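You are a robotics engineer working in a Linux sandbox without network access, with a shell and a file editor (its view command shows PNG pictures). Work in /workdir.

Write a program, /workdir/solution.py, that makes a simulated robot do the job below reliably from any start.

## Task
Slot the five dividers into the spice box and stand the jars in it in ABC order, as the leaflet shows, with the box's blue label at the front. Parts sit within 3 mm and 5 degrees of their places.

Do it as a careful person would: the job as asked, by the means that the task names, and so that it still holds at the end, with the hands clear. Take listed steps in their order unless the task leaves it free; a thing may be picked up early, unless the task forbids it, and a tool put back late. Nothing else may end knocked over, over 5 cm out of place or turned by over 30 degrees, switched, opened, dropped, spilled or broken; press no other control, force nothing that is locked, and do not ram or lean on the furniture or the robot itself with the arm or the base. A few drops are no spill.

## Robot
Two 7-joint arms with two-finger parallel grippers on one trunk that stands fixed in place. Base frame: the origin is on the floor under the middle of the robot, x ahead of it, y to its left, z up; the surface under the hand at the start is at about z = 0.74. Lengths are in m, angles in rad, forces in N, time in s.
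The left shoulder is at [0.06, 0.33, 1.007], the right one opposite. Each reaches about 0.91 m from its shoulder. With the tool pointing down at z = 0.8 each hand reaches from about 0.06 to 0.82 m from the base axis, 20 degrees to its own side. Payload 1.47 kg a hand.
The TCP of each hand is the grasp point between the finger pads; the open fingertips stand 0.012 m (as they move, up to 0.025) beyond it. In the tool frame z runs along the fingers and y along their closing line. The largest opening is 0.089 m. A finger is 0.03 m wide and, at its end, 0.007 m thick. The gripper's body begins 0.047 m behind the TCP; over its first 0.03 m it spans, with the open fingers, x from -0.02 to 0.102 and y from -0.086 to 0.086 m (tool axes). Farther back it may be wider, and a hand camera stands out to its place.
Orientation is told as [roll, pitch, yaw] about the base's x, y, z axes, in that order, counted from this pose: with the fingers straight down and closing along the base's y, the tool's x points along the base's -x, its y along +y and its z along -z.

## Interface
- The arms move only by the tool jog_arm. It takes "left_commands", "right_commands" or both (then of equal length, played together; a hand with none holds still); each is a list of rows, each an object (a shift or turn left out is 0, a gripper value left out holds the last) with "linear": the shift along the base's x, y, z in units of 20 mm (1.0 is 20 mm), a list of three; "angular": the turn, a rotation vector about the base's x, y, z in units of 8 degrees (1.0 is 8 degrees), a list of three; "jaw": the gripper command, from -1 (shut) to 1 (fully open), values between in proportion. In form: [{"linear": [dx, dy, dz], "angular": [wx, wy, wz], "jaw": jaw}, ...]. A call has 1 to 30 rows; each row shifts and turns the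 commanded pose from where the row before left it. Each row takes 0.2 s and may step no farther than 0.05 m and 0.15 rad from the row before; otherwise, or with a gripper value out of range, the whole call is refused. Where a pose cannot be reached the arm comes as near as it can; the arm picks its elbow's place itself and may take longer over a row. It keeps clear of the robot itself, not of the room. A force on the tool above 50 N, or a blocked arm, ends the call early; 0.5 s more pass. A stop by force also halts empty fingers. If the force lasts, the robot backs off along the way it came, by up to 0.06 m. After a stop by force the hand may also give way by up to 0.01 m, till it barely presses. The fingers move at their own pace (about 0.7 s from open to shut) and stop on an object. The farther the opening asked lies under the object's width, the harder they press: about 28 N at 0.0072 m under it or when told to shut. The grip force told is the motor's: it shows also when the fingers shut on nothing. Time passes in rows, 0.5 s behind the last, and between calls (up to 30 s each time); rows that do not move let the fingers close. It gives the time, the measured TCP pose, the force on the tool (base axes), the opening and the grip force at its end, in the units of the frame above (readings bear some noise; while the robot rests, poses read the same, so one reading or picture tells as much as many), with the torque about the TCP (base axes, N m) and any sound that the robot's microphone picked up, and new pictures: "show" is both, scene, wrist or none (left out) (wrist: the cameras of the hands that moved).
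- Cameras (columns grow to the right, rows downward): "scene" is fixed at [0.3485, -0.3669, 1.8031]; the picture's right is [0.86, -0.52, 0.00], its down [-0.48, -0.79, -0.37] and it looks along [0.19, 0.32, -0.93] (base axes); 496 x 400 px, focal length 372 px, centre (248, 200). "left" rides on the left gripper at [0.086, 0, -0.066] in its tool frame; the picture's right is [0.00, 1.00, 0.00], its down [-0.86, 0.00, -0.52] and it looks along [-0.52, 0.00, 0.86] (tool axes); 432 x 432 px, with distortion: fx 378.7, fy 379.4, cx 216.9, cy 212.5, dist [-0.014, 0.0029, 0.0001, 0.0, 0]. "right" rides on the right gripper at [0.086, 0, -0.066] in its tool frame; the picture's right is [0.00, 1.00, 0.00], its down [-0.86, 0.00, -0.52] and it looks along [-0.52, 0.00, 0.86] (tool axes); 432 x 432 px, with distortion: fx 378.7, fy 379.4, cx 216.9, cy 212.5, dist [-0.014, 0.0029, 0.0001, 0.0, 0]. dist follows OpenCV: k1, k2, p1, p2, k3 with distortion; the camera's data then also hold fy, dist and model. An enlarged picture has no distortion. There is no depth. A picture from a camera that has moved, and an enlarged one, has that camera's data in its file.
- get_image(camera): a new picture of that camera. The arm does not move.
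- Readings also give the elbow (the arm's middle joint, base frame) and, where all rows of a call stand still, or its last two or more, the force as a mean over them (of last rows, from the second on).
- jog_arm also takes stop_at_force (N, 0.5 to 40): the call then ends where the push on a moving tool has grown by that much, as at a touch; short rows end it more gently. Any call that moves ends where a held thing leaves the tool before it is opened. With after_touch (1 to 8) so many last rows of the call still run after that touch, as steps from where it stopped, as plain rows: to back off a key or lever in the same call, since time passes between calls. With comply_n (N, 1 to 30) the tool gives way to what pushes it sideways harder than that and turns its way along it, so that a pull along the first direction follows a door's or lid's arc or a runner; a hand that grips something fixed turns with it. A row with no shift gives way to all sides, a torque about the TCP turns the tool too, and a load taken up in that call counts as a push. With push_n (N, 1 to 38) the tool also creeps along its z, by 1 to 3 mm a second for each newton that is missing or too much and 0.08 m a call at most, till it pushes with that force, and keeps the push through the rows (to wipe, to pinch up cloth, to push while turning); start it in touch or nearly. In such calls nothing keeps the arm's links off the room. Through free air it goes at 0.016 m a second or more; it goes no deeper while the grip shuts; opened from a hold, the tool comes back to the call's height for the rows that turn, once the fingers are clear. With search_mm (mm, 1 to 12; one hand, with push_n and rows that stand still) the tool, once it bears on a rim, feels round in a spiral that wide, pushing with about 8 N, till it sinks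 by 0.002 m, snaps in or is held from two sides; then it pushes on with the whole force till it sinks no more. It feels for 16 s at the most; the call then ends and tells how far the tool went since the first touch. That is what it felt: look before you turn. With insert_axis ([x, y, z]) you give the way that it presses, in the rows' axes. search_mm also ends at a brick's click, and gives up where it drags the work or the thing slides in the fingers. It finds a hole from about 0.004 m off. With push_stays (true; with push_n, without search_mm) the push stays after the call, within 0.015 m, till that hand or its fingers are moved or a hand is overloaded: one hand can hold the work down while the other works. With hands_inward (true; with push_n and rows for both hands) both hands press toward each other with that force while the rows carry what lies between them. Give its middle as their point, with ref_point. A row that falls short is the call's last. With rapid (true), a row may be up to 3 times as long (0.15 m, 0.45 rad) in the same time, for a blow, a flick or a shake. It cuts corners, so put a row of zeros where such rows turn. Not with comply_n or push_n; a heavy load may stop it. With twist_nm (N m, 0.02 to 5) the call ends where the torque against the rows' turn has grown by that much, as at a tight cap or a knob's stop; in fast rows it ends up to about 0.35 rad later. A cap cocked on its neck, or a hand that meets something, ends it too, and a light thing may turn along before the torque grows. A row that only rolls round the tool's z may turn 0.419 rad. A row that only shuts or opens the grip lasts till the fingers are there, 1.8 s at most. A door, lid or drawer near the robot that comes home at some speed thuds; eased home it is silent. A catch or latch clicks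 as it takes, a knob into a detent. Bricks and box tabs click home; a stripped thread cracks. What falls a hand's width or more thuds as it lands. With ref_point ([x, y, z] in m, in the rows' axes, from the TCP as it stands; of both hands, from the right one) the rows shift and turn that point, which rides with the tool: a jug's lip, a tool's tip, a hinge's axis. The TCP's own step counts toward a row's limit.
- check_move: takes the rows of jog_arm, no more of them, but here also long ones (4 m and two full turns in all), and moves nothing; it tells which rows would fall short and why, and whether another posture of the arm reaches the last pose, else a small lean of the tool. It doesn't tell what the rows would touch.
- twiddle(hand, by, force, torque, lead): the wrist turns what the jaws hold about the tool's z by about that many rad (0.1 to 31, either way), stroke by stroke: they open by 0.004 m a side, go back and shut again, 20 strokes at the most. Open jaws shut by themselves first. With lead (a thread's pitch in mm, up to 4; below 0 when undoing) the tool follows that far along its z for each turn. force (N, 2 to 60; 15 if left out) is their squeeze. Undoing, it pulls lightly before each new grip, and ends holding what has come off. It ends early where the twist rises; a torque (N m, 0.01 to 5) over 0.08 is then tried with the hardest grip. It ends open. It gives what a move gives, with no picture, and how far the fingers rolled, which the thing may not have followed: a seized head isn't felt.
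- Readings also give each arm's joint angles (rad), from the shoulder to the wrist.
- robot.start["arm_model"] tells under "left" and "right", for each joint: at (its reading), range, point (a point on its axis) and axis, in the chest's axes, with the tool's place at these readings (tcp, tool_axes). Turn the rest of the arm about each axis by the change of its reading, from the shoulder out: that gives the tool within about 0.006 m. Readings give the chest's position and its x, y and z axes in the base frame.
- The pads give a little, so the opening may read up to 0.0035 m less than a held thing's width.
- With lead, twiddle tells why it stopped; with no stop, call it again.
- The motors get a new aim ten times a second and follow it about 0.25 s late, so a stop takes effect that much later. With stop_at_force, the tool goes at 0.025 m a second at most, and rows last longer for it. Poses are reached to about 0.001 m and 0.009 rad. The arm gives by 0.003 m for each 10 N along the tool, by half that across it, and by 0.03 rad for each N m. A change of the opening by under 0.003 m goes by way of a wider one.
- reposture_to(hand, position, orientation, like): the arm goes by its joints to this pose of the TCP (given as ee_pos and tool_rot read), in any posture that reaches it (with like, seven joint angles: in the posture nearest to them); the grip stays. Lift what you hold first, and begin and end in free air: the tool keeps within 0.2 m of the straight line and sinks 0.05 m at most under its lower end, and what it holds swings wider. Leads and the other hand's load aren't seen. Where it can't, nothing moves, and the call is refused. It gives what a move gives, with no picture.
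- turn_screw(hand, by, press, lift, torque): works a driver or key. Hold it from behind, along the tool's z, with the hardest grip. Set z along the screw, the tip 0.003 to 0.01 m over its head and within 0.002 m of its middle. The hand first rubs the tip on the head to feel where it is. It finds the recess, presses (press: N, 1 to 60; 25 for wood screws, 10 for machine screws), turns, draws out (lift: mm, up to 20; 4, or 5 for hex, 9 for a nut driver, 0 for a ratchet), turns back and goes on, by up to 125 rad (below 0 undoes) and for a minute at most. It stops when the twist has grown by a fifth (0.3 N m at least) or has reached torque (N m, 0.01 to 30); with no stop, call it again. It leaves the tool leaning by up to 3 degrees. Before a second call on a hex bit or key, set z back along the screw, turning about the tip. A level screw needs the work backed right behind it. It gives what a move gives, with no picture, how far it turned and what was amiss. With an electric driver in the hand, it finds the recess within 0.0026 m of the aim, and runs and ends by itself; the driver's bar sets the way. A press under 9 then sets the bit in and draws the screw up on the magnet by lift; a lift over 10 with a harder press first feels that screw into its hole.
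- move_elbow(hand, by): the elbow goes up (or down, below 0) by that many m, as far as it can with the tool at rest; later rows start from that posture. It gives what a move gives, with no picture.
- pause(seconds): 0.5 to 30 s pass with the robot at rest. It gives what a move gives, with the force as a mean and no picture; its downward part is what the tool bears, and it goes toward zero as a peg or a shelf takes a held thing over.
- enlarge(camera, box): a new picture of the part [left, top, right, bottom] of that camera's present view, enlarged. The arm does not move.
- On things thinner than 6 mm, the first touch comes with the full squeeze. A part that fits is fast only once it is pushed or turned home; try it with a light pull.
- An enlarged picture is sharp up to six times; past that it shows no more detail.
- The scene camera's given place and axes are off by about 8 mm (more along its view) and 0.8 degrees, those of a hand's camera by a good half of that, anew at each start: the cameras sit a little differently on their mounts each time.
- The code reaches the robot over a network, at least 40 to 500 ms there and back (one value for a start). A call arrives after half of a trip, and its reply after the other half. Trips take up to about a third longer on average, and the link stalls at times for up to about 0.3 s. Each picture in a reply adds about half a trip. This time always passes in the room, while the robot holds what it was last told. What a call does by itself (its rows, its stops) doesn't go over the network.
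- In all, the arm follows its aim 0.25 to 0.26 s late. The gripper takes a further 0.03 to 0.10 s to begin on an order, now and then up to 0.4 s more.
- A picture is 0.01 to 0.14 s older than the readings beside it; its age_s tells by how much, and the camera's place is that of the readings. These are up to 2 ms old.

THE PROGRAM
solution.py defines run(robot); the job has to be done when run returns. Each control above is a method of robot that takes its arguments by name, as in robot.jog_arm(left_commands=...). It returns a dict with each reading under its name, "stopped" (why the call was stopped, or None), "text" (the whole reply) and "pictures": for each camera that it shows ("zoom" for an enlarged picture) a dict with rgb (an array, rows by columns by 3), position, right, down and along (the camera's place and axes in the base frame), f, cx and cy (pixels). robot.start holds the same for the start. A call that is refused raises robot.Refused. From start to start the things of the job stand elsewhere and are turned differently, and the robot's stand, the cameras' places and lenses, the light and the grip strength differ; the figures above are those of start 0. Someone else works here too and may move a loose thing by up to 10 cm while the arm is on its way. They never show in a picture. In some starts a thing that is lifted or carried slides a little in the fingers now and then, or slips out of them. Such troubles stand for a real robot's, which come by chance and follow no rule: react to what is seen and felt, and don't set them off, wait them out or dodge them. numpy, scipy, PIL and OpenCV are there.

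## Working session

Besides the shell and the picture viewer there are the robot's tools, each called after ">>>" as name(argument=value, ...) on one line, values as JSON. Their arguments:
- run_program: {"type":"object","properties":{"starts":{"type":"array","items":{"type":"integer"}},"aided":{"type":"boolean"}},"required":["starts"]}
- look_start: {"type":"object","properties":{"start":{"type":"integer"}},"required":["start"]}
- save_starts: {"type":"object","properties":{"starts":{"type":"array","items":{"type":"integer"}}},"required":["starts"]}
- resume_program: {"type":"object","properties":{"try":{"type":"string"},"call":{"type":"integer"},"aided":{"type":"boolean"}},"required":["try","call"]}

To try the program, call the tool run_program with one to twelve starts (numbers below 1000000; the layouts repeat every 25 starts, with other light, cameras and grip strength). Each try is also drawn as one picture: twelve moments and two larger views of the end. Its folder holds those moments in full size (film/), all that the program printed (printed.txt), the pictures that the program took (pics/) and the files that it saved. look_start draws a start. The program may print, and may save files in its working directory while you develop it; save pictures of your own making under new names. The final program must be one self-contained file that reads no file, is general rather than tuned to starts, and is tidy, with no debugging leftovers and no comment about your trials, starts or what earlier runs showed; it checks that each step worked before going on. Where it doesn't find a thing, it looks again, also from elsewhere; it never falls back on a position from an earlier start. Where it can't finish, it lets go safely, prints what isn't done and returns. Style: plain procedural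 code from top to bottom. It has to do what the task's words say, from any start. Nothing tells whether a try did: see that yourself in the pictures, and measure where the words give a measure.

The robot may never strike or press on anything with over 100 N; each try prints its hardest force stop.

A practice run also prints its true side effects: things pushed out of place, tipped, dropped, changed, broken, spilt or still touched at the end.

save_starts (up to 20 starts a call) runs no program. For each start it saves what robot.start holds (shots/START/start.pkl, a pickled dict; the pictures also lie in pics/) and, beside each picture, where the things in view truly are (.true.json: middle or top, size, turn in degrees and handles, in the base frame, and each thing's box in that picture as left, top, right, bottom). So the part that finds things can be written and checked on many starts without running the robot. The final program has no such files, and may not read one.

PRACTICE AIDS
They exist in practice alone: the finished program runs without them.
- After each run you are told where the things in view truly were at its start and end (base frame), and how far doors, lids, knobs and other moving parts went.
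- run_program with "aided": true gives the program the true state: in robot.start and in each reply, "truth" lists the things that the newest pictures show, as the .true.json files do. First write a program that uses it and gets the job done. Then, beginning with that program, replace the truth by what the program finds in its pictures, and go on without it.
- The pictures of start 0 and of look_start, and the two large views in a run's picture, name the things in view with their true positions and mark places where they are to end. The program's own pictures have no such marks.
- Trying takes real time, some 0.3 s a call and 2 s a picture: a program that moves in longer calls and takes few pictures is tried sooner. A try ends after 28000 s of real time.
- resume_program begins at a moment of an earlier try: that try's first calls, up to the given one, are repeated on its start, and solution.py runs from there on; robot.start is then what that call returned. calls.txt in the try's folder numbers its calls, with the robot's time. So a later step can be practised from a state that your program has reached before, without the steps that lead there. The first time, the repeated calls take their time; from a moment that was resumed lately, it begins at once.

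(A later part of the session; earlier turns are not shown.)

```bash
cd /workdir && ls && wc -l src/*.py && cat src/a_head.py src/b_geom.py src/c_move.py
```

```text
build.py
cal0.py
cal26.npy
dv.py
e1.py
e2.py
e3.py
e4.py
e5.py
e6.py
ed.py
explib.py
lib.py
mkexp.py
mont.py
ortho_hand.py
pics
pl1.py
prep.py
runs
shots
show.py
solution.py
src
src_bak_023
start0
t1.py
t10.py
t11.py
t12.py
t13.py
t14.py
t15.py
t16.py
t17.py
t18.py
t19.py
t2.py
t20.py
t21.py
t22.py
t3.py
t4.py
t5.py
t6.py
t7.py
t8.py
t9.py
truthlib.py
v
x1.py
x2.py
x3.py
   87 src/a_head.py
  120 src/b_geom.py
  145 src/c_move.py
   85 src/d_pics.py
   32 src/dbg.py
  123 src/e_find.py
  104 src/f_lids.py
  101 src/g_room.py
  181 src/g_spot.py
  169 src/h_look.py
  153 src/h_pick.py
  205 src/i_jars.py
  101 src/j_box.py
  166 src/k_div.py
   23 src/z_run.py
 1795 total
"""Slot the five dividers into the spice box and stand the jars in it in ABC order.

The hand cameras are first calibrated on the box. The box is then drawn to where the arms reach it, with its
label to the front. The parts go in in the leaflet's order; each is looked at before it is taken and after it
is placed. Lengths are in m and angles in rad, in the base frame unless said otherwise.
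"""
import functools
import itertools
import math

import cv2
import numpy as np
from scipy.ndimage import binary_closing, binary_erosion, binary_opening, gaussian_filter1d
from scipy.optimize import least_squares
from scipy.spatial.transform import Rotation

TABLE = 0.74
UP = np.array([0.0, 0.0, 1.0])

# The box's own frame: x along its length, y from the label's side to the back.
BOX_HALF = np.array([0.1235, 0.0945])
BOX_RIM = TABLE + 0.052
BOX_FLOOR = TABLE + 0.012
BOX_WALL = 0.01
BOX_FRONT_YAW = -math.pi / 2
PITCH = 0.058

DIVIDER_LENGTH = {"long": 0.233, "short": 0.175}
DIVIDER_HEIGHT = 0.040
DIVIDER_THICK = 0.005
RACKED_TOP = TABLE + 0.046

RACK_PITCH = 0.04
RACK_ORDER = ("short", "long", "short", "long", "short")
GROOVES = [("long", (0.0, PITCH / 2, 0.0)), ("long", (0.0, -PITCH / 2, 0.0)), ("short", (-PITCH, 0.0, math.pi / 2)),
           ("short", (0.0, 0.0, math.pi / 2)), ("short", (PITCH, 0.0, math.pi / 2))]

JAR_RADIUS = 0.0215
JAR_HEIGHT = 0.078
LID_RADIUS = 0.0211
LID_FIT = 0.56
PRINT_WIDTH = 0.0376

# The space before, the width of and the space after each letter of the lids' type, where a capital is 69 high.
LETTERS = {"A": (2, 68, 2), "B": (7, 61, 4), "C": (4, 65, 3), "D": (7, 61, 4), "E": (7, 56, 4), "F": (7, 50, 4),
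           "G": (4, 67, 7), "H": (7, 58, 7), "I": (7, 14, 7), "L": (7, 51, 3), "M": (7, 69, 7), "N": (7, 58, 7),
           "P": (7, 56, 4), "R": (7, 63, 2), "S": (3, 60, 4), "T": (1, 59, 1), "U": (6, 60, 6), "Y": (2, 63, 2)}

# In ABC order: the lid's shade against the table's, and whether its print is lighter (1) or darker (-1) than it.
JARS = {"anise": ((0.45, 0.74, -0.3), 1), "basil": ((-0.53, -0.48, -0.5), 1), "chilli": ((1.0, 0.08, -0.3), 1),
        "dill": ((-0.66, 0.12, -0.3), 1), "fennel": ((0.13, -0.01, 0.4), -1), "ginger": ((0.48, 0.25, 0.2), -1),
        "mace": ((0.68, -0.67, 0.0), -1), "nutmeg": ((0.36, -0.12, -0.2), 1), "pepper": ((0.1, 0.1, -0.8), 1),
        "salt": ((-0.3, 0.62, -0.3), 1), "thyme": ((0.09, 0.12, 0.0), 1), "turmeric": ((0.26, -1.33, 0.1), -1)}

SPICES = {"anise": (0.3, -0.4, -0.8), "basil": (-0.06, -0.62, -0.8), "chilli": (1.05, -0.22, -0.8), "dill": (-0.09, -0.53, -0.65),
          "fennel": (0.14, -0.45, -0.45), "ginger": (0.29, -0.42, -0.1), "mace": (0.6, -0.75, -0.45), "nutmeg": (0.48, -0.38, -0.9),
          "pepper": (0.17, -0.03, -1.15), "salt": (0.11, 0.07, 0.15), "thyme": (0.06, -0.45, -0.75), "turmeric": (0.45, -1.15, -0.2)}
WOODS = {"long": (0.5, -0.15, -0.4), "short": (0.25, -0.25, 0.3)}
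NOTCHES = {"long": ((-PITCH, 0.0, PITCH), (0.006, 0.015)), "short": ((-PITCH / 2, PITCH / 2), (-0.004, -0.01, -0.016))}
SEARCH_STAGES = [(4.0, 300, 0.003), (2.5, 100, 0.002), (1.5, 40, 0.001), (0.8, 12, 0.0005), (0.6, 4, 0.00025)]

SHOULDER = {"left": np.array([0.06, 0.33, 1.007]), "right": np.array([0.06, -0.33, 1.007])}
SIDE = {"left": 1, "right": -1}
PLAIN_POSTURE = [0.18, -0.4, 0.0, 2.1, 0.0, 0.9, 0.0]
FULL_OPENING = 0.089
CAMERA_PLACE = np.array([0.086, 0.0, -0.066])
CAMERA_SLANT = 0.543
EASY_STRETCH = 0.625
FULL_STRETCH = 0.644
WRIST_RANGE = math.radians(155)

TRAVEL_HEIGHT = 0.89
TURNING_HEIGHT = 0.93
MEETING_POINT = np.array([0.5, 0.0, 0.98])
JAR_OPENING = 0.055
DIVIDER_OPENING = 0.028
DIVIDER_LIFT = 0.085

MAP_MIDDLE = np.array([0.64, 0.0, 0.0])
MAP_HALF = (0.44, 0.76)
MAP_PIXEL = 0.004
SURVEY_SPOTS = {"left": [(0.52, 0.33), (0.78, 0.33), (0.78, 0.05)], "right": [(0.52, -0.05), (0.78, -0.2), (0.58, -0.38)]}
FAR_AWAY = [9.0] * 3 + [0.0] * 4

state = {}


# ---------------------------------------------------------------- geometry

def wrap(angle):
    return (angle + math.pi) % (2 * math.pi) - math.pi


def unit(vector):
    return vector / (np.linalg.norm(vector, axis=-1, keepdims=True) + 1e-12)


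def toward(angle):
    return np.array([math.cos(angle), math.sin(angle), 0.0])


def angle_of(vector):
    return math.atan2(vector[1], vector[0])


def at_height(point, z):
    return np.array([point[0], point[1], z])


def rotation(vector):
    return Rotation.from_rotvec(vector).as_matrix()


def turn_between(axes_from, axes_to):
    return Rotation.from_matrix(axes_to @ axes_from.T).as_rotvec()


def place(pose, points):
    """Points of a standing thing's own frame (z as in the base frame) in the base frame; pose is x, y, yaw."""
    return np.asarray(points, float) @ rotation(pose[2] * UP).T + [pose[0], pose[1], 0.0]


def local(pose, points):
    return (np.asarray(points, float) - [pose[0], pose[1], 0.0]) @ rotation(pose[2] * UP)


def combine(pose, inner):
    """A pose given in a standing thing's frame, in the base frame."""
    return np.r_[place(pose, at_height(inner, 0))[:2], wrap(pose[2] + inner[2])]


def on_thing(pose, grasp, rise=0.0):
    """The tool pose for a grasp (point, axes) given in a standing thing's frame."""
    return place(pose, grasp[0]) + rise * UP, rotation(pose[2] * UP) @ grasp[1]


def shifted(tool, shift):
    return tool[0] + shift, tool[1]


def tool_axes(heading, lean=(0.0, 0.0)):
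    """Tool axes with the camera's side toward heading and the fingers swung from straight down toward lean."""
    return rotation([lean[1], -lean[0], 0.0]) @ rotation(heading * UP) @ np.diag([1.0, -1.0, -1.0])


def heading_and_lean(axes):
    lean = unit(axes[:2, 2]) * math.acos(np.clip(-axes[2, 2], -1, 1))
    return angle_of(rotation([-lean[1], lean[0], 0.0]) @ axes[:, 0]), lean


def bearing(hand, point):
    return angle_of(point[:2] - SHOULDER[hand][:2])


def wrist_angle(hand, point, axes):
    """How far the last joint is from the middle of its range, roughly."""
    return wrap(heading_and_lean(axes)[0] - bearing(hand, point))


def wrist_span(hand, point, axes):
    """The vector from the shoulder to the wrist for a tool pose; the straight arm has 0.649."""
    span = point - 0.2468 * axes[:, 2] - SHOULDER[hand]
    return span - 0.076 * unit(span - (span @ axes[:, 2]) * axes[:, 2])


def wrist_bend(hand, point, axes):
    """How far the tool is bent down from the forearm, roughly; near zero the wrist flips over."""
    span = wrist_span(hand, point, axes)
    length = np.linalg.norm(span)
    forearm = math.acos(np.clip((length ** 2 + 0.0346) / (0.702 * length), -1, 1)) - math.asin(span[2] / length)
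    return math.atan2(-axes[2, 2], axes[:2, 2] @ unit(span[:2])) - forearm - 0.22


def reaches(hand, point, axes, limit=EASY_STRETCH):
    return (0.25 < np.linalg.norm(wrist_span(hand, point, axes)) < limit and wrist_bend(hand, point, axes) > 0.12
            and abs(wrist_angle(hand, point, axes)) < WRIST_RANGE)


def fingertip(opening):
    """How far the fingertips stand beyond the TCP."""
    return float(np.interp(opening, [0.0, 0.03, 0.05, 0.07, 0.089], [0.025, 0.025, 0.023, 0.019, 0.012]))


def hand_blocks(opening):
    """The hand as blocks (low corner, high corner) in the tool frame, the fingers' parts first."""
    tip, pad = fingertip(opening), opening / 2
    knuckle = 0.054 + 0.38 * opening
    finger = [((-0.015, pad, tip - 0.042), (0.015, pad + 0.007, tip)),
              ((-0.009, pad + 0.007, tip - 0.046), (0.009, pad + 0.013, tip - 0.010)),
              ((-0.015, pad - 0.002, tip - 0.075), (0.015, pad + 0.018, tip - 0.041)),
              ((-0.007, pad, tip - 0.075), (0.007, pad + 0.030, tip - 0.052)),
              ((-0.007, pad, tip - 0.095), (0.007, knuckle, tip - 0.062))]
    mirrored = [((low[0], -high[1], low[2]), (high[0], -low[1], high[2])) for low, high in finger]
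    body = [((-0.025, -0.053, -0.085), (0.025, 0.053, -0.047)),
            ((-0.058, -0.053, -0.125), (0.040, 0.053, -0.083)),
            ((-0.040, -0.055, -0.295), (0.040, 0.055, -0.125)),
            ((0.072, -0.016, -0.100), (0.112, 0.016, -0.062)),
            ((0.040, -0.006, -0.125), (0.080, 0.006, -0.090))]
    return np.array(finger + mirrored + body)


def block_points(low, high, spacing):
    ticks = [np.linspace(a, b, int(math.ceil((b - a) / spacing)) + 1) for a, b in zip(low, high)]
    grid = np.stack(np.meshgrid(*ticks, indexing="ij"), -1).reshape(-1, 3)
    return grid[((grid == low) | (grid == high)).any(1)]


# ---------------------------------------------------------------- moving

def other(hand):
    return "right" if hand == "left" else "left"


def reading(hand, name):
    return state["reply"][hand + "_" + name]


def tool_pose(hand):
    axes = Rotation.from_euler("xyz", reading(hand, "tool_rot")).as_matrix() @ np.diag([-1.0, 1.0, -1.0])
    return np.array(reading(hand, "ee_pos")), axes


def row(shift=(0.0, 0.0, 0.0), turn=(0.0, 0.0, 0.0)):
    return {"linear": [float(v) / 0.02 for v in shift], "angular": [math.degrees(v) / 8 for v in turn]}


def jog(hand, rows, **options):
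    """Play rows on one hand; gives why it was stopped, or None."""
    for first in range(0, len(rows), 30):
        part = {hand + "_commands": rows[first:first + 30]}
        state["reply"] = state["robot"].jog_arm(**part, **options)
        if state["reply"]["stopped"]:
            state["aim"][hand] = tool_pose(hand)
            break
    return state["reply"]["stopped"]


def leg(hand, start, goal, wrist, speed):
    """Tool poses, a row apart, from start to goal; the wrist stays within its range. Gives its last angle too."""
    (heading, lean), (_, goal_lean) = heading_and_lean(start[1]), heading_and_lean(goal[1])
    swing = wrap(bearing(hand, goal[0]) - bearing(hand, start[0]))
    turn = wrist_angle(hand, *goal) - wrist + swing
    if abs(wrap(turn)) < 0.2:
        turn = wrap(turn)
    upright = np.allclose(start[1][2], goal[1][2], atol=0.06)
    if upright:
        goal_lean = rotation(-turn * UP)[:2, :2] @ goal_lean
    angle = np.linalg.norm(goal_lean - lean) + abs(turn)
    steps = max(np.linalg.norm(goal[0] - start[0]) / (0.2 * speed), angle / 0.135, 1e-6)
    weights = np.ones(math.ceil(steps)) if steps < 2 else np.r_[0.35, 0.7, np.ones(math.ceil(steps) - 2), 0.7, 0.35]
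    poses = []
    for t in np.cumsum(weights) / weights.sum():
        swung = rotation(upright * t * turn * UP)[:2, :2] @ (lean + t * (goal_lean - lean))
        poses.append((start[0] + t * (goal[0] - start[0]), tool_axes(heading + t * turn, swung)))
    return poses, wrist + turn - swing


def route(hand, goals, speed):
    start = state["aim"][hand]
    joint = reading(hand, "joint angles")[6] * SIDE[hand]
    wrist = joint + wrap(wrist_angle(hand, *start) - joint)
    poses = [start]
    for goal in goals:
        more, wrist = leg(hand, poses[-1], goal, wrist, speed)
        poses += more
    return poses


def move(hand, goals, speed=0.2, opening=None, rest=0, **options):
    """Take the tool through the goals (point, axes); gives why it was stopped, or None."""
    poses = route(hand, goals, speed)
    rows = [row(b[0] - a[0], turn_between(a[1], b[1])) for a, b in zip(poses, poses[1:])]
    rows += [row() for _ in range(rest)]
    if opening is not None:
        rows[0]["jaw"] = 2 * opening / FULL_OPENING - 1
    state["aim"][hand] = poses[-1]
    return jog(hand, rows, **options)


def set_opening(hand, opening):
    jog(hand, [{"jaw": 2 * opening / FULL_OPENING - 1}])
    return reading(hand, "gripper_width")


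def miss(hand, goal):
    """How far the tool is from a pose, with its turn counted at a divider's length."""
    point, axes = tool_pose(hand)
    return np.linalg.norm(np.r_[goal[0] - point, 0.1 * turn_between(axes, goal[1])])


def settle(hand, goal, within=0.0008, tries=4):
    """Correct the tool's pose by its readings, since the joints stick a little; gives why it was stopped."""
    for attempt in range(tries):
        note('  settle', hand, attempt, (1000 * (goal[0] - tool_pose(hand)[0])).round(1), np.degrees(turn_between(tool_pose(hand)[1], goal[1])).round(2))  #dbg
        if miss(hand, goal) < within:
            break
        state["aim"][hand] = tool_pose(hand)
        if move(hand, [goal], rest=1):
            return state["reply"]["stopped"]
    state["aim"][hand] = goal
    return None


def by_way_of(hand, goal, height):
    ends = state["aim"][hand], goal
    return [(at_height(point, height), axes) for point, axes in ends if point[2] < height - 0.002] + [goal]


def straighten(hand):
    """Bring the arm back to its plain posture, from which the elbow drifts with every move."""
    note('  straighten', hand, reading(hand, "joint angles"))  #dbg
    robot, goal = state["robot"], (np.array([0.5, 0.25 * SIDE[hand], 1.05]), tool_axes(0.0))
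    if move(hand, by_way_of(hand, goal, 0.93), rest=1):
        return state["reply"]["stopped"]
    for _ in range(2):
        try:
            state["reply"] = robot.reposture_to(hand=hand, position=goal[0].tolist(), orientation=[0.0, 0.0, math.pi],
                                                like=PLAIN_POSTURE)
            break
        except robot.Refused:
            note('  REFUSED', reading(hand, "joint angles"))  #dbg
            state["reply"] = robot.move_elbow(hand=hand, by=0.3)
    state["aim"][hand] = tool_pose(hand)
    note('  straightened', hand, reading(hand, "joint angles"))  #dbg
    return state["reply"]["stopped"]


def travel(hand, goal, height=TRAVEL_HEIGHT, speed=0.2, opening=None, within=0.006):
    """Go to a tool pose by way of a safe height; gives why the tool did not get there, or None."""
    for again in (False, True):
        if again and straighten(hand) or move(hand, by_way_of(hand, goal, height), speed, opening, rest=1):
            return state["reply"]["stopped"]
        if miss(hand, goal) < within or not settle(hand, goal, within, 2) and miss(hand, goal) < within:
            return None
        note('  travel missed', hand, goal[0].round(3), round(miss(hand, goal), 4), reading(hand, "joint angles"))  #dbg
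    return "out of reach"


def park(hand):
    goal = np.array([0.3, 0.55 * SIDE[hand], 1.05]), tool_axes(0.7 * SIDE[hand])
    if miss(hand, goal) > 0.05:
        travel(hand, goal, 0.95, within=0.05)


def use(hand):
    """Get the other arm out of this one's way, and this one into a posture with room in its joints."""
    park(other(hand))
    joints = reading(hand, "joint angles")
    if abs(joints[2]) > 1.0 or abs(joints[4]) > 1.3 or joints[5] < 0:
        straighten(hand)
```

```bash
cd /workdir && cat src/d_pics.py src/e_find.py src/f_lids.py src/g_room.py
```

```text
# ---------------------------------------------------------------- pictures

def make_view(hand, picture, opening, held=None):
    """A picture with its camera's data and a mask of the pixels that the fingers and a held block leave clear."""
    axes = np.stack([picture["right"], picture["down"], picture["along"]], 1)
    view = {"hand": hand, "rgb": picture["rgb"].astype(np.float32), "origin": np.array(picture["position"]),
            "axes": Rotation.from_matrix(axes).as_matrix(), "dist": picture.get("dist", (0.0, 0.0)),
            "focal": np.array([picture["f"], picture.get("fy", picture["f"])]),
            "centre": np.array([picture["cx"], picture["cy"]]) - 0.5}
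    tool = view["axes"] @ (rotation([0.0, -CAMERA_SLANT, 0.0]) @ rotation(math.pi / 2 * UP)).T
    clear = np.zeros(view["rgb"].shape[:2], np.float32)
    clear[3:-3, 3:-3] = 1
    for low, high in list(hand_blocks(opening)[:10]) + ([] if held is None else [held]):
        corners = view["origin"] + (block_points(low - 0.003, high + 0.003, 1.0) - CAMERA_PLACE) @ tool.T
        cv2.fillConvexPoly(clear, cv2.convexHull(project(view, corners).astype(np.int32)), 0)
    view["clear"] = clear
    return view


def camera(view, mount=None):
    """The camera's place and axes, corrected by its mount's shift and turn and by the table's true height."""
    mount = state["mount"][view["hand"]] if mount is None else mount
    return view["origin"] + view["axes"] @ mount[:3] + mount[6] * UP, view["axes"] @ rotation(mount[3:6])


def project(view, points, mount=None):
    origin, axes = camera(view, mount)
    seen = (points - origin) @ axes
    flat = seen[..., :2] / np.maximum(seen[..., 2:], 0.01)
    square = np.minimum((flat ** 2).sum(-1, keepdims=True), 1.5)
    return flat * (1 + view["dist"][0] * square + view["dist"][1] * square ** 2) * view["focal"] + view["centre"]


def sample(image, pixels):
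    grid = pixels.reshape(-1, pixels.shape[-2], 2).astype(np.float32)
    return cv2.remap(image, grid, None, cv2.INTER_LINEAR).reshape(pixels.shape[:-1] + image.shape[2:])


def grid_points(half, pixel, z):
    """A level grid around the origin: rows along y, columns along x."""
    x, y = (pixel * np.arange(-round(h / pixel), round(h / pixel) + 1) for h in half)
    return np.stack(np.broadcast_arrays(x[None], y[:, None], z), -1)


def colours_at(view, points):
    """The picture's colours at these points, and whether each is in clear view."""
    pixels = project(view, points)
    return sample(view["rgb"], pixels), sample(view["clear"], pixels) > 0.99


def shade(rgb):
    """A colour as logarithms: red over green, blue over green, and brightness."""
    logs = np.log(rgb + 6.0)
    return np.stack([logs[..., 0] - logs[..., 1], logs[..., 2] - logs[..., 1], np.log(rgb.mean(-1) + 6.0)], -1)


def table_shade(views):
    """The commonest shade in these pictures, which is the table's."""
    shades = np.concatenate([shade(cv2.blur(v["rgb"], (5, 5)))[v["clear"] > 0][::7] for v in views])
    counts, reds, blues = np.histogram2d(shades[:, 0], shades[:, 1], 60, [(-0.6, 0.6), (-0.6, 0.6)])
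    red, blue = np.unravel_index(cv2.blur(counts, (3, 3)).argmax(), counts.shape)
    return np.median(shades[np.hypot(shades[:, 0] - reds[red], shades[:, 1] - blues[blue]) < 0.1], 0)


def shades_at(view, points):
    """The shade against the table's at these points, and whether each is in clear view."""
    rgb, seen = colours_at(view, points)
    return shade(rgb) - state["table shade"][view["hand"]], seen


def edge_slopes(rgb):
    """How steeply brightness and colour change, squared, as complex numbers of twice the slope's angle."""
    logs = cv2.GaussianBlur(np.log(rgb + 12.0), (0, 0), 0.8)
    shades = np.dstack([logs[..., 1], 2 * (logs[..., 0] - logs[..., 1]), 2 * (logs[..., 2] - logs[..., 1])])
    return ((np.gradient(shades, axis=1) + 1j * np.gradient(shades, axis=0)) ** 2).sum(2)


def is_wood(shades):
    return (shades[..., 0] > 0.13) & (shades[..., 1] < np.minimum(shades[..., 0] - 0.27, 0.02))


def is_bare(shades):
    return np.hypot(shades[..., 0], shades[..., 1]) < 0.085


# ---------------------------------------------------------------- finding the box and the dividers

def table_grid(z):
    return grid_points(MAP_HALF, MAP_PIXEL, z) + MAP_MIDDLE


def wood_map(views, z):
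    """1 where all views show wood at this height, -1 where one does not, 0 where none looks."""
    seen_any, denied = False, False
    for view in views:
        shades, seen = shades_at(view, table_grid(z))
        seen_any, denied = seen_any | seen, denied | (seen & ~is_wood(shades))
    return (seen_any - 2.0 * denied).astype(np.float32)


def best_match(field, pattern):
    """The pose at which a pattern, a function of its own x and y, fits the map best, and how well (up to 1)."""
    best = (-2.0, None)
    for yaw in np.radians(np.arange(-180, 0, 3)):
        x, y, _ = np.abs(local((0, 0, yaw), grid_points((0.18, 0.18), MAP_PIXEL, 0))).transpose(2, 0, 1)
        kernel = pattern(x, y).astype(np.float32)
        scores = cv2.filter2D(field, -1, kernel / np.abs(kernel).sum(), borderType=cv2.BORDER_CONSTANT)
        if scores.max() > best[0]:
            best = (scores.max(), np.r_[table_grid(0).reshape(-1, 3)[scores.argmax(), :2], yaw])
    return best


def box_pattern(x, y):
    outside = np.maximum(x - BOX_HALF[0], y - BOX_HALF[1])
    return np.select([outside < -0.014, outside < 0, outside < 0.014], [0.1, 1, -1])


def rack_pattern(x, y):
    body = np.maximum(x - 0.072, y - 0.083)
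    stubs = np.maximum(x - DIVIDER_LENGTH["long"] / 2, np.abs(y - RACK_PITCH) - 0.005)
    return np.select([body < 0, stubs < 0, (body < 0.05) & (x > 0.09) | (body < 0.015) & (y > 0.083)], [0.4, 4, -0.7])


def outline(half, z, end_span, side_span, count):
    """Points and outward normals on the ends and sides of a level rectangle, within the spans from its middle."""
    points, normals = [], []
    for sign in (1, -1):
        for t in np.r_[np.linspace(*end_span, count), -np.linspace(*end_span, count)]:
            points.append((sign * half[0], t, z))
            normals.append((sign, 0, 0))
        for t in np.r_[np.linspace(*side_span, count), -np.linspace(*side_span, count)]:
            points.append((t, sign * half[1], z))
            normals.append((0, sign, 0))
    return np.array(points), np.array(normals, float)


def box_outline():
    return outline(BOX_HALF, BOX_RIM, (0.003, 0.088), (0.003, 0.117), 16)


def divider_outline(kind):
    half = DIVIDER_LENGTH[kind] / 2
    return outline((half, DIVIDER_THICK / 2), RACKED_TOP, (0.0002, 0.0008), (0.078, half - 0.004), 5)


def wood_edges(view, pose, shape, reach):
    """Where the wood ends near each point of an outline whose side face is turned away from the camera.

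    Gives the points' indices, the edges' pixels and the outward directions in the picture.
    """
    points, normals = place(pose, shape[0]), place((0, 0, pose[2]), shape[1])
    pixels = project(view, points)
    along = unit(project(view, points + 0.001 * np.cross(normals, UP)) - pixels)
    outward = np.c_[-along[:, 1], along[:, 0]]
    scale = ((project(view, points + 0.001 * normals) - pixels) * outward).sum(1) / 0.001
    outward *= np.sign(scale)[:, None]
    steps = np.arange(-1, 1.001, 1 / 48) * (reach * np.median(np.abs(scale)) + 2.5)
    lines = pixels[:, None] + steps[:, None] * outward[:, None]
    rgb = sum(sample(view["rgb"], lines + k * along[:, None]) for k in (-1, 0, 1)) / 3
    table = state["table shade"][view["hand"]]
    warmth = rgb @ [math.exp(-table[0]), -0.5, -0.5 * math.exp(-table[1])]
    fall = -gaussian_filter1d(warmth, 0.7 / (steps[1] - steps[0]), order=1, mode="nearest")
    index, peak = np.arange(len(points)), fall.argmax(1)
    weight = np.maximum(fall - 0.5 * fall.max(1, keepdims=True), 0) * (np.abs(steps - steps[peak, None]) < 2)
    edge = (weight * steps).sum(1) / (weight.sum(1) + 1e-9)
    inner, outer = (np.abs(steps - edge[:, None] - side).argmin(1) for side in (-2.5, 2.5))
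    good = (((camera(view)[0] - points) * normals).sum(1) < 0.004) & (sample(view["clear"], lines).min(1) > 0.99)
    good &= is_wood(shade(rgb[index, inner]) - table) & (warmth[index, outer] < 0.55 * warmth[index, inner])
    return index[good], (pixels + edge[:, None] * outward)[good], outward[good]


def edge_errors(views, edges, pose, shape, mount=None):
    return np.concatenate([((project(view, place(pose, shape[0][index]), mount) - pixels) * outward).sum(1)
                           for view, (index, pixels, outward) in zip(views, edges)])


def fit_outline(views, pose, shape, reaches_in_turn=(0.008, 0.003, 0.0015)):
    """Move a pose till its outline lies on the wood's edges; None unless both an end and a side bear it out."""
    start = np.array(pose, float)
    for reach in reaches_in_turn:
        edges = [wood_edges(view, pose, shape, reach) for view in views]
        pose = least_squares(lambda p: np.r_[edge_errors(views, edges, p, shape), (p - start) * (30, 30, 3)],
                             pose, loss="soft_l1", f_scale=0.4, x_scale=0.001).x
    close = np.abs(edge_errors(views, edges, pose, shape)) < 3.0
    normals = np.concatenate([shape[1][index] for index, _, _ in edges])[close]
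    return pose if np.abs(normals).sum(0)[:2].min() >= 0.12 * len(shape[0]) and close.mean() > 0.6 else None


def calibrate(hand, views, pose, box_known):
    """Fit how the camera sits on its mount, and the box's pose, to the box's rim in several views.

    Gives the pose and the share of the edges that agree with it.
    """
    shape, start = box_outline(), np.array(pose, float)
    weights = np.r_[np.full(3, 2e4 if box_known else 1.0), np.full(7, 60.0)]
    for reach in (0.014, 0.006, 0.002, 0.0015):
        edges = [wood_edges(view, pose, shape, reach) for view in views]

        def errors(x):
            found = edge_errors(views, edges, x[:3], shape, x[3:10]) + x[10]
            return np.r_[found, (x[:10] - np.r_[start, np.zeros(7)]) * weights, 3 * x[10]]

        fit = least_squares(errors, np.r_[pose, state["mount"][hand], 0.0], loss="soft_l1", f_scale=0.3, x_scale=0.001)
        pose, state["mount"][hand] = fit.x[:3], fit.x[3:10]
    state['dbg']=fit  #dbg
    return pose, (np.abs(fit.fun[:-11]) < 0.7).sum() / max(len(fit.fun) - 11, 50 * len(views))


# ---------------------------------------------------------------- finding the jars

def word_picture(word):
    """A word in bold capitals, 69 pixels high."""
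    letters = []
    for letter in word.upper():
        drawn = cv2.putText(np.zeros((120, 120), np.uint8), letter, (20, 90), cv2.FONT_HERSHEY_SIMPLEX, 2.6, 255, 14)
        left, top, width, height = cv2.boundingRect(drawn)
        before, ink, after = LETTERS[letter]
        glyph = cv2.resize(drawn[top:top + height, left:left + width], (ink, 69))
        letters.append(np.pad(glyph, ((20, 20), (before, after))))
    return np.hstack(letters).astype(np.float32)


def lid_prints():
    """Each jar's name as printed on its lid, at every turn in steps of 6 degrees, for correlating."""
    prints = []
    for name, (_, ink) in JARS.items():
        word = word_picture(name)
        size = np.array(word.shape[::-1])
        word = cv2.GaussianBlur(word if ink > 0 else cv2.erode(word, np.ones((5, 5))), (0, 0), size[0] / 60)
        for yaw in np.radians(np.arange(0, 360, 6)):
            spots = local((0, 0, yaw), lid_spots(0))[:, :2] * [1, -1] * size[0] / PRINT_WIDTH + size / 2
            marks = ink * sample(word, spots[None])[0]
            prints.append(marks)
    return fine_detail(np.array(prints)).reshape(len(JARS), 60, -1)


def lid_spots(z):
    grid = grid_points((0.02, 0.02), 0.0008, z)
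    return grid[np.hypot(grid[..., 0], grid[..., 1]) < 0.0195]


def fine_detail(marks):
    """Brightness over a lid (last axis) without the slow changes that the light makes, scaled to length one."""
    x, y, _ = 50 * lid_spots(0).T
    slow = np.linalg.qr(np.c_[np.ones_like(x), x, y, x * y, x * x, y * y])[0]
    return unit(marks - marks @ slow @ slow.T)


def round_places(view, z):
    """Where the picture shows a lid-sized circle at this height."""
    origin, axes = camera(view)
    distance = (z - origin[2]) / min(axes[2, 2], -0.5)
    grid = grid_points((0.8 * distance,) * 2, 0.001, z) + at_height(origin + 1.25 * distance * axes[:, 2], 0)
    rgb, seen = colours_at(view, grid)
    slope = edge_slopes(rgb)
    slope *= cv2.erode(seen.astype(np.uint8), np.ones((5, 5))) / (np.abs(slope) + 0.0006)
    x, y, _ = grid_points((0.025, 0.025), 0.001, 0).transpose(2, 0, 1)
    ring = np.exp(-((np.hypot(x, y) - LID_RADIUS) / 0.001) ** 2 + 2j * np.arctan2(y, x))
    ring /= np.abs(ring).sum()
    score = cv2.filter2D(slope.real, -1, ring.real) + cv2.filter2D(slope.imag, -1, ring.imag)
    return grid[(score > 0.42) & (score == cv2.dilate(score, np.ones((13, 13))))]


def centre_lid(view, centre):
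    """Move a lid's middle till its circle lies on the edge that stands against the background."""
    normals = np.array([toward(angle) for angle in np.radians(np.arange(0, 360, 6))])
    for reach in (0.003, 0.0015):
        steps = np.linspace(-reach, reach, 25)
        rgb, seen = colours_at(view, centre + (LID_RADIUS + steps)[:, None] * normals[:, None])
        change = np.linalg.norm(gaussian_filter1d(rgb, 0.0004 / (steps[1] - steps[0]), 1, 1, mode="nearest"), axis=2)
        weight = np.maximum(change - 0.7 * change.max(1, keepdims=True), 1e-9)
        edge = (weight * steps).sum(1) / weight.sum(1)
        good = seen.all(1) & (normals @ (camera(view)[0] - centre) < JAR_RADIUS)
        shift = least_squares(lambda s: np.r_[normals[good, :2] @ s - edge[good], 0.1 * s], [0.0, 0.0],
                              loss="cauchy", f_scale=0.0003, x_scale=0.001).x
        centre = centre + at_height(shift, 0)
    return centre


def read_lid(view, centre):
    """How well a lid fits each jar by its print and its colour, and the yaw that each reading gives."""
    shifts = grid_points((0.001, 0.001), 0.0005, 0).reshape(-1, 1, 3)
    blur = 0.0005 * view["focal"][0] / np.linalg.norm(centre - view["origin"])
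    softened = cv2.GaussianBlur(view["rgb"], (0, 0), math.sqrt(max(blur ** 2 - 0.5, 0.01)))
    rgb, seen = colours_at(dict(view, rgb=softened), lid_spots(0) + centre + shifts)
    if seen.mean() < 0.97:
        return np.full(len(JARS), -1.0), np.zeros(len(JARS))
    match = (state["prints"] @ fine_detail(rgb.mean(2)).T).max(2)
    jars, turn = np.arange(len(JARS)), match.argmax(1)
    before, peak, after = (match[jars, (turn + k) % 60] for k in (-1, 0, 1))
    yaws = np.radians(6 * (turn + 0.5 * (after - before) / (2 * peak - before - after + 1e-9)))
    colour = np.median(shade(rgb), (0, 1)) - state["table shade"][view["hand"]]
    wanted = np.array([lid_shade for lid_shade, _ in JARS.values()])
    glare = np.clip((wanted[:, :2] @ colour[:2]) / (wanted[:, :2] ** 2).sum(1), 0.4, 1.3)
    misfit = np.c_[colour[:2] - glare[:, None] * wanted[:, :2], 0.2 * (colour[2] - wanted[:, 2])]
    state['dbg']=(peak,colour,peak-match[jars,(turn+30)%60])  #dbg
    return peak - np.clip(0.7 * np.linalg.norm(misfit, axis=1) - 0.05, 0, 0.35), yaws


def lids_in(view, z):
    """The lids that a picture shows at this height, as (name, pose, fit)."""
    found = {}
    for centre in round_places(view, z):
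        centre = centre_lid(view, centre)
        fits, yaws = read_lid(view, centre)
        best = fits.argmax()
        name = list(JARS)[best]
        if fits[best] > max(LID_FIT, found.get(name, (0, 0))[1]):
            found[name] = (np.r_[centre[:2], wrap(yaws[best])], fits[best])
    return found


# ---------------------------------------------------------------- room for the hand

def prism(pose, half, top, radius=0.0):
    """An upright obstacle with a rectangular footprint, grown by a radius."""
    return [*pose, *half, radius, top]


def box_prisms(box):
    walls = [prism(box, BOX_HALF, BOX_FLOOR)]
    for sign in (1, -1):
        x, y = sign * (BOX_HALF - BOX_WALL / 2)
        walls.append(prism(combine(box, (x, 0, 0)), (BOX_WALL / 2, BOX_HALF[1]), BOX_RIM))
        walls.append(prism(combine(box, (0, y, 0)), (BOX_HALF[0], BOX_WALL / 2), BOX_RIM))
    return walls


def rack_prisms():
    rails = [prism(combine(state["rack"], (x, 0, 0)), (0.008, 0.092), TABLE + 0.03) for x in (-0.06, 0.06)]
    return rails + [prism(state["rack"], (0.068, 0.092), TABLE + 0.008)]


def divider_prism(kind, pose):
    return prism(pose, (DIVIDER_LENGTH[kind] / 2, DIVIDER_THICK / 2), BOX_RIM if in_box(pose) else RACKED_TOP)


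def cell(name):
    line, column = divmod(list(JARS).index(name), 4)
    return combine(state["box"], ((column - 1.5) * PITCH, (1 - line) * PITCH, 0.0))


def in_box(point, margin=0.0):
    return (np.abs(local(state["box"], at_height(point, 0))[:2]) < BOX_HALF + margin).all()


def lid_height(pose):
    return (BOX_FLOOR if in_box(pose) else TABLE) + JAR_HEIGHT


def jar_prism(pose):
    return prism(pose, (0.0, 0.0), lid_height(pose), JAR_RADIUS)


def obstacles(without=None):
    """All that stands on the table, but for the jar of that name or the racked divider of that number."""
    found = box_prisms(state["box"]) + rack_prisms()
    found += [divider_prism(kind, combine(state["box"], spot)) for kind, spot in state["fitted"]]
    found += [divider_prism(RACK_ORDER[key], pose) for key, pose in state["racked"].items() if key != without]
    return found + [jar_prism(pose) for key, pose in state["jars"].items() if key != without]


def gaps(points, prisms):
    """The distance of each point (rows) from each prism (columns), roughly; below zero inside."""
    x, y, yaw, half_x, half_y, radius, top = np.array(prisms).T
    flat = (points[:, :1] - x + 1j * (points[:, 1:2] - y)) * np.exp(-1j * yaw)
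    along, across = np.abs(flat.real) - half_x, np.abs(flat.imag) - half_y
    beside = np.hypot(np.maximum(along, 0), np.maximum(across, 0)) + np.minimum(np.maximum(along, across), 0)
    return np.maximum(beside - radius, points[:, 2:] - top)


def on_map(field, points):
    index = np.rint((points[..., :2] - MAP_MIDDLE[:2] + MAP_HALF) / MAP_PIXEL).astype(int)
    return field[np.clip(index[..., 1], 0, field.shape[0] - 1), np.clip(index[..., 0], 0, field.shape[1] - 1)]


@functools.lru_cache(maxsize=None)
def hand_points(opening):
    blocks = hand_blocks(opening)
    return np.concatenate([block_points(*block, 0.005 if k in (0, 5) else 0.012) for k, block in enumerate(blocks)])


def room(tool, opening, prisms):
    """The hand's least distance from these obstacles, the table and the leaflet."""
    points = tool[0] + hand_points(opening) @ tool[1].T
    over_leaflet = 0.5 * (points[:, 2] - on_map(state["heights"], points)).min()
    low = points[points[:, 2] < 0.85]
    return min(over_leaflet, gaps(low, prisms).min()) if len(low) else over_leaflet


def map_table(views):
    """Note where the table's top is, and how high the leaflet stands, which leans back from its foot."""
    grid = table_grid(TABLE)
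    bare, seen_any = False, False
    for view in views:
        shades, seen = shades_at(dict(view, rgb=cv2.blur(view["rgb"], (3, 3))), grid)
        bare, seen_any = bare | (seen & is_bare(shades)), seen_any | seen
    bare = binary_opening(bare, np.ones((5, 5)))
    known = gaps(grid.reshape(-1, 3) + UP * -1, obstacles()).min(1).reshape(bare.shape) < 0.03
    unknown = binary_opening(seen_any & ~bare & ~known, np.ones((12, 6)))
    behind_table = (np.cumsum(bare, axis=1) > 25) & (grid[..., 0] > 0.6)
    rise = 2.1 * MAP_PIXEL * np.cumsum(np.maximum.accumulate(unknown & behind_table, axis=1), axis=1)
    state["heights"] = TABLE + np.minimum(cv2.dilate(rise, np.ones((11, 3))), 0.28)
    state["surface"] = binary_closing(bare | known, np.ones((9, 9))) & (state["heights"] == TABLE)


def free_spots(prisms):
    """Places on the table where a jar could wait, with room all round."""
    spots = table_grid(TABLE)[::5, ::5].reshape(-1, 3)
    spots = spots[on_map(binary_erosion(state["surface"], np.ones((41, 41))), spots)]
    return spots[gaps(spots - UP, prisms).min(1) > JAR_RADIUS + 0.035]
```

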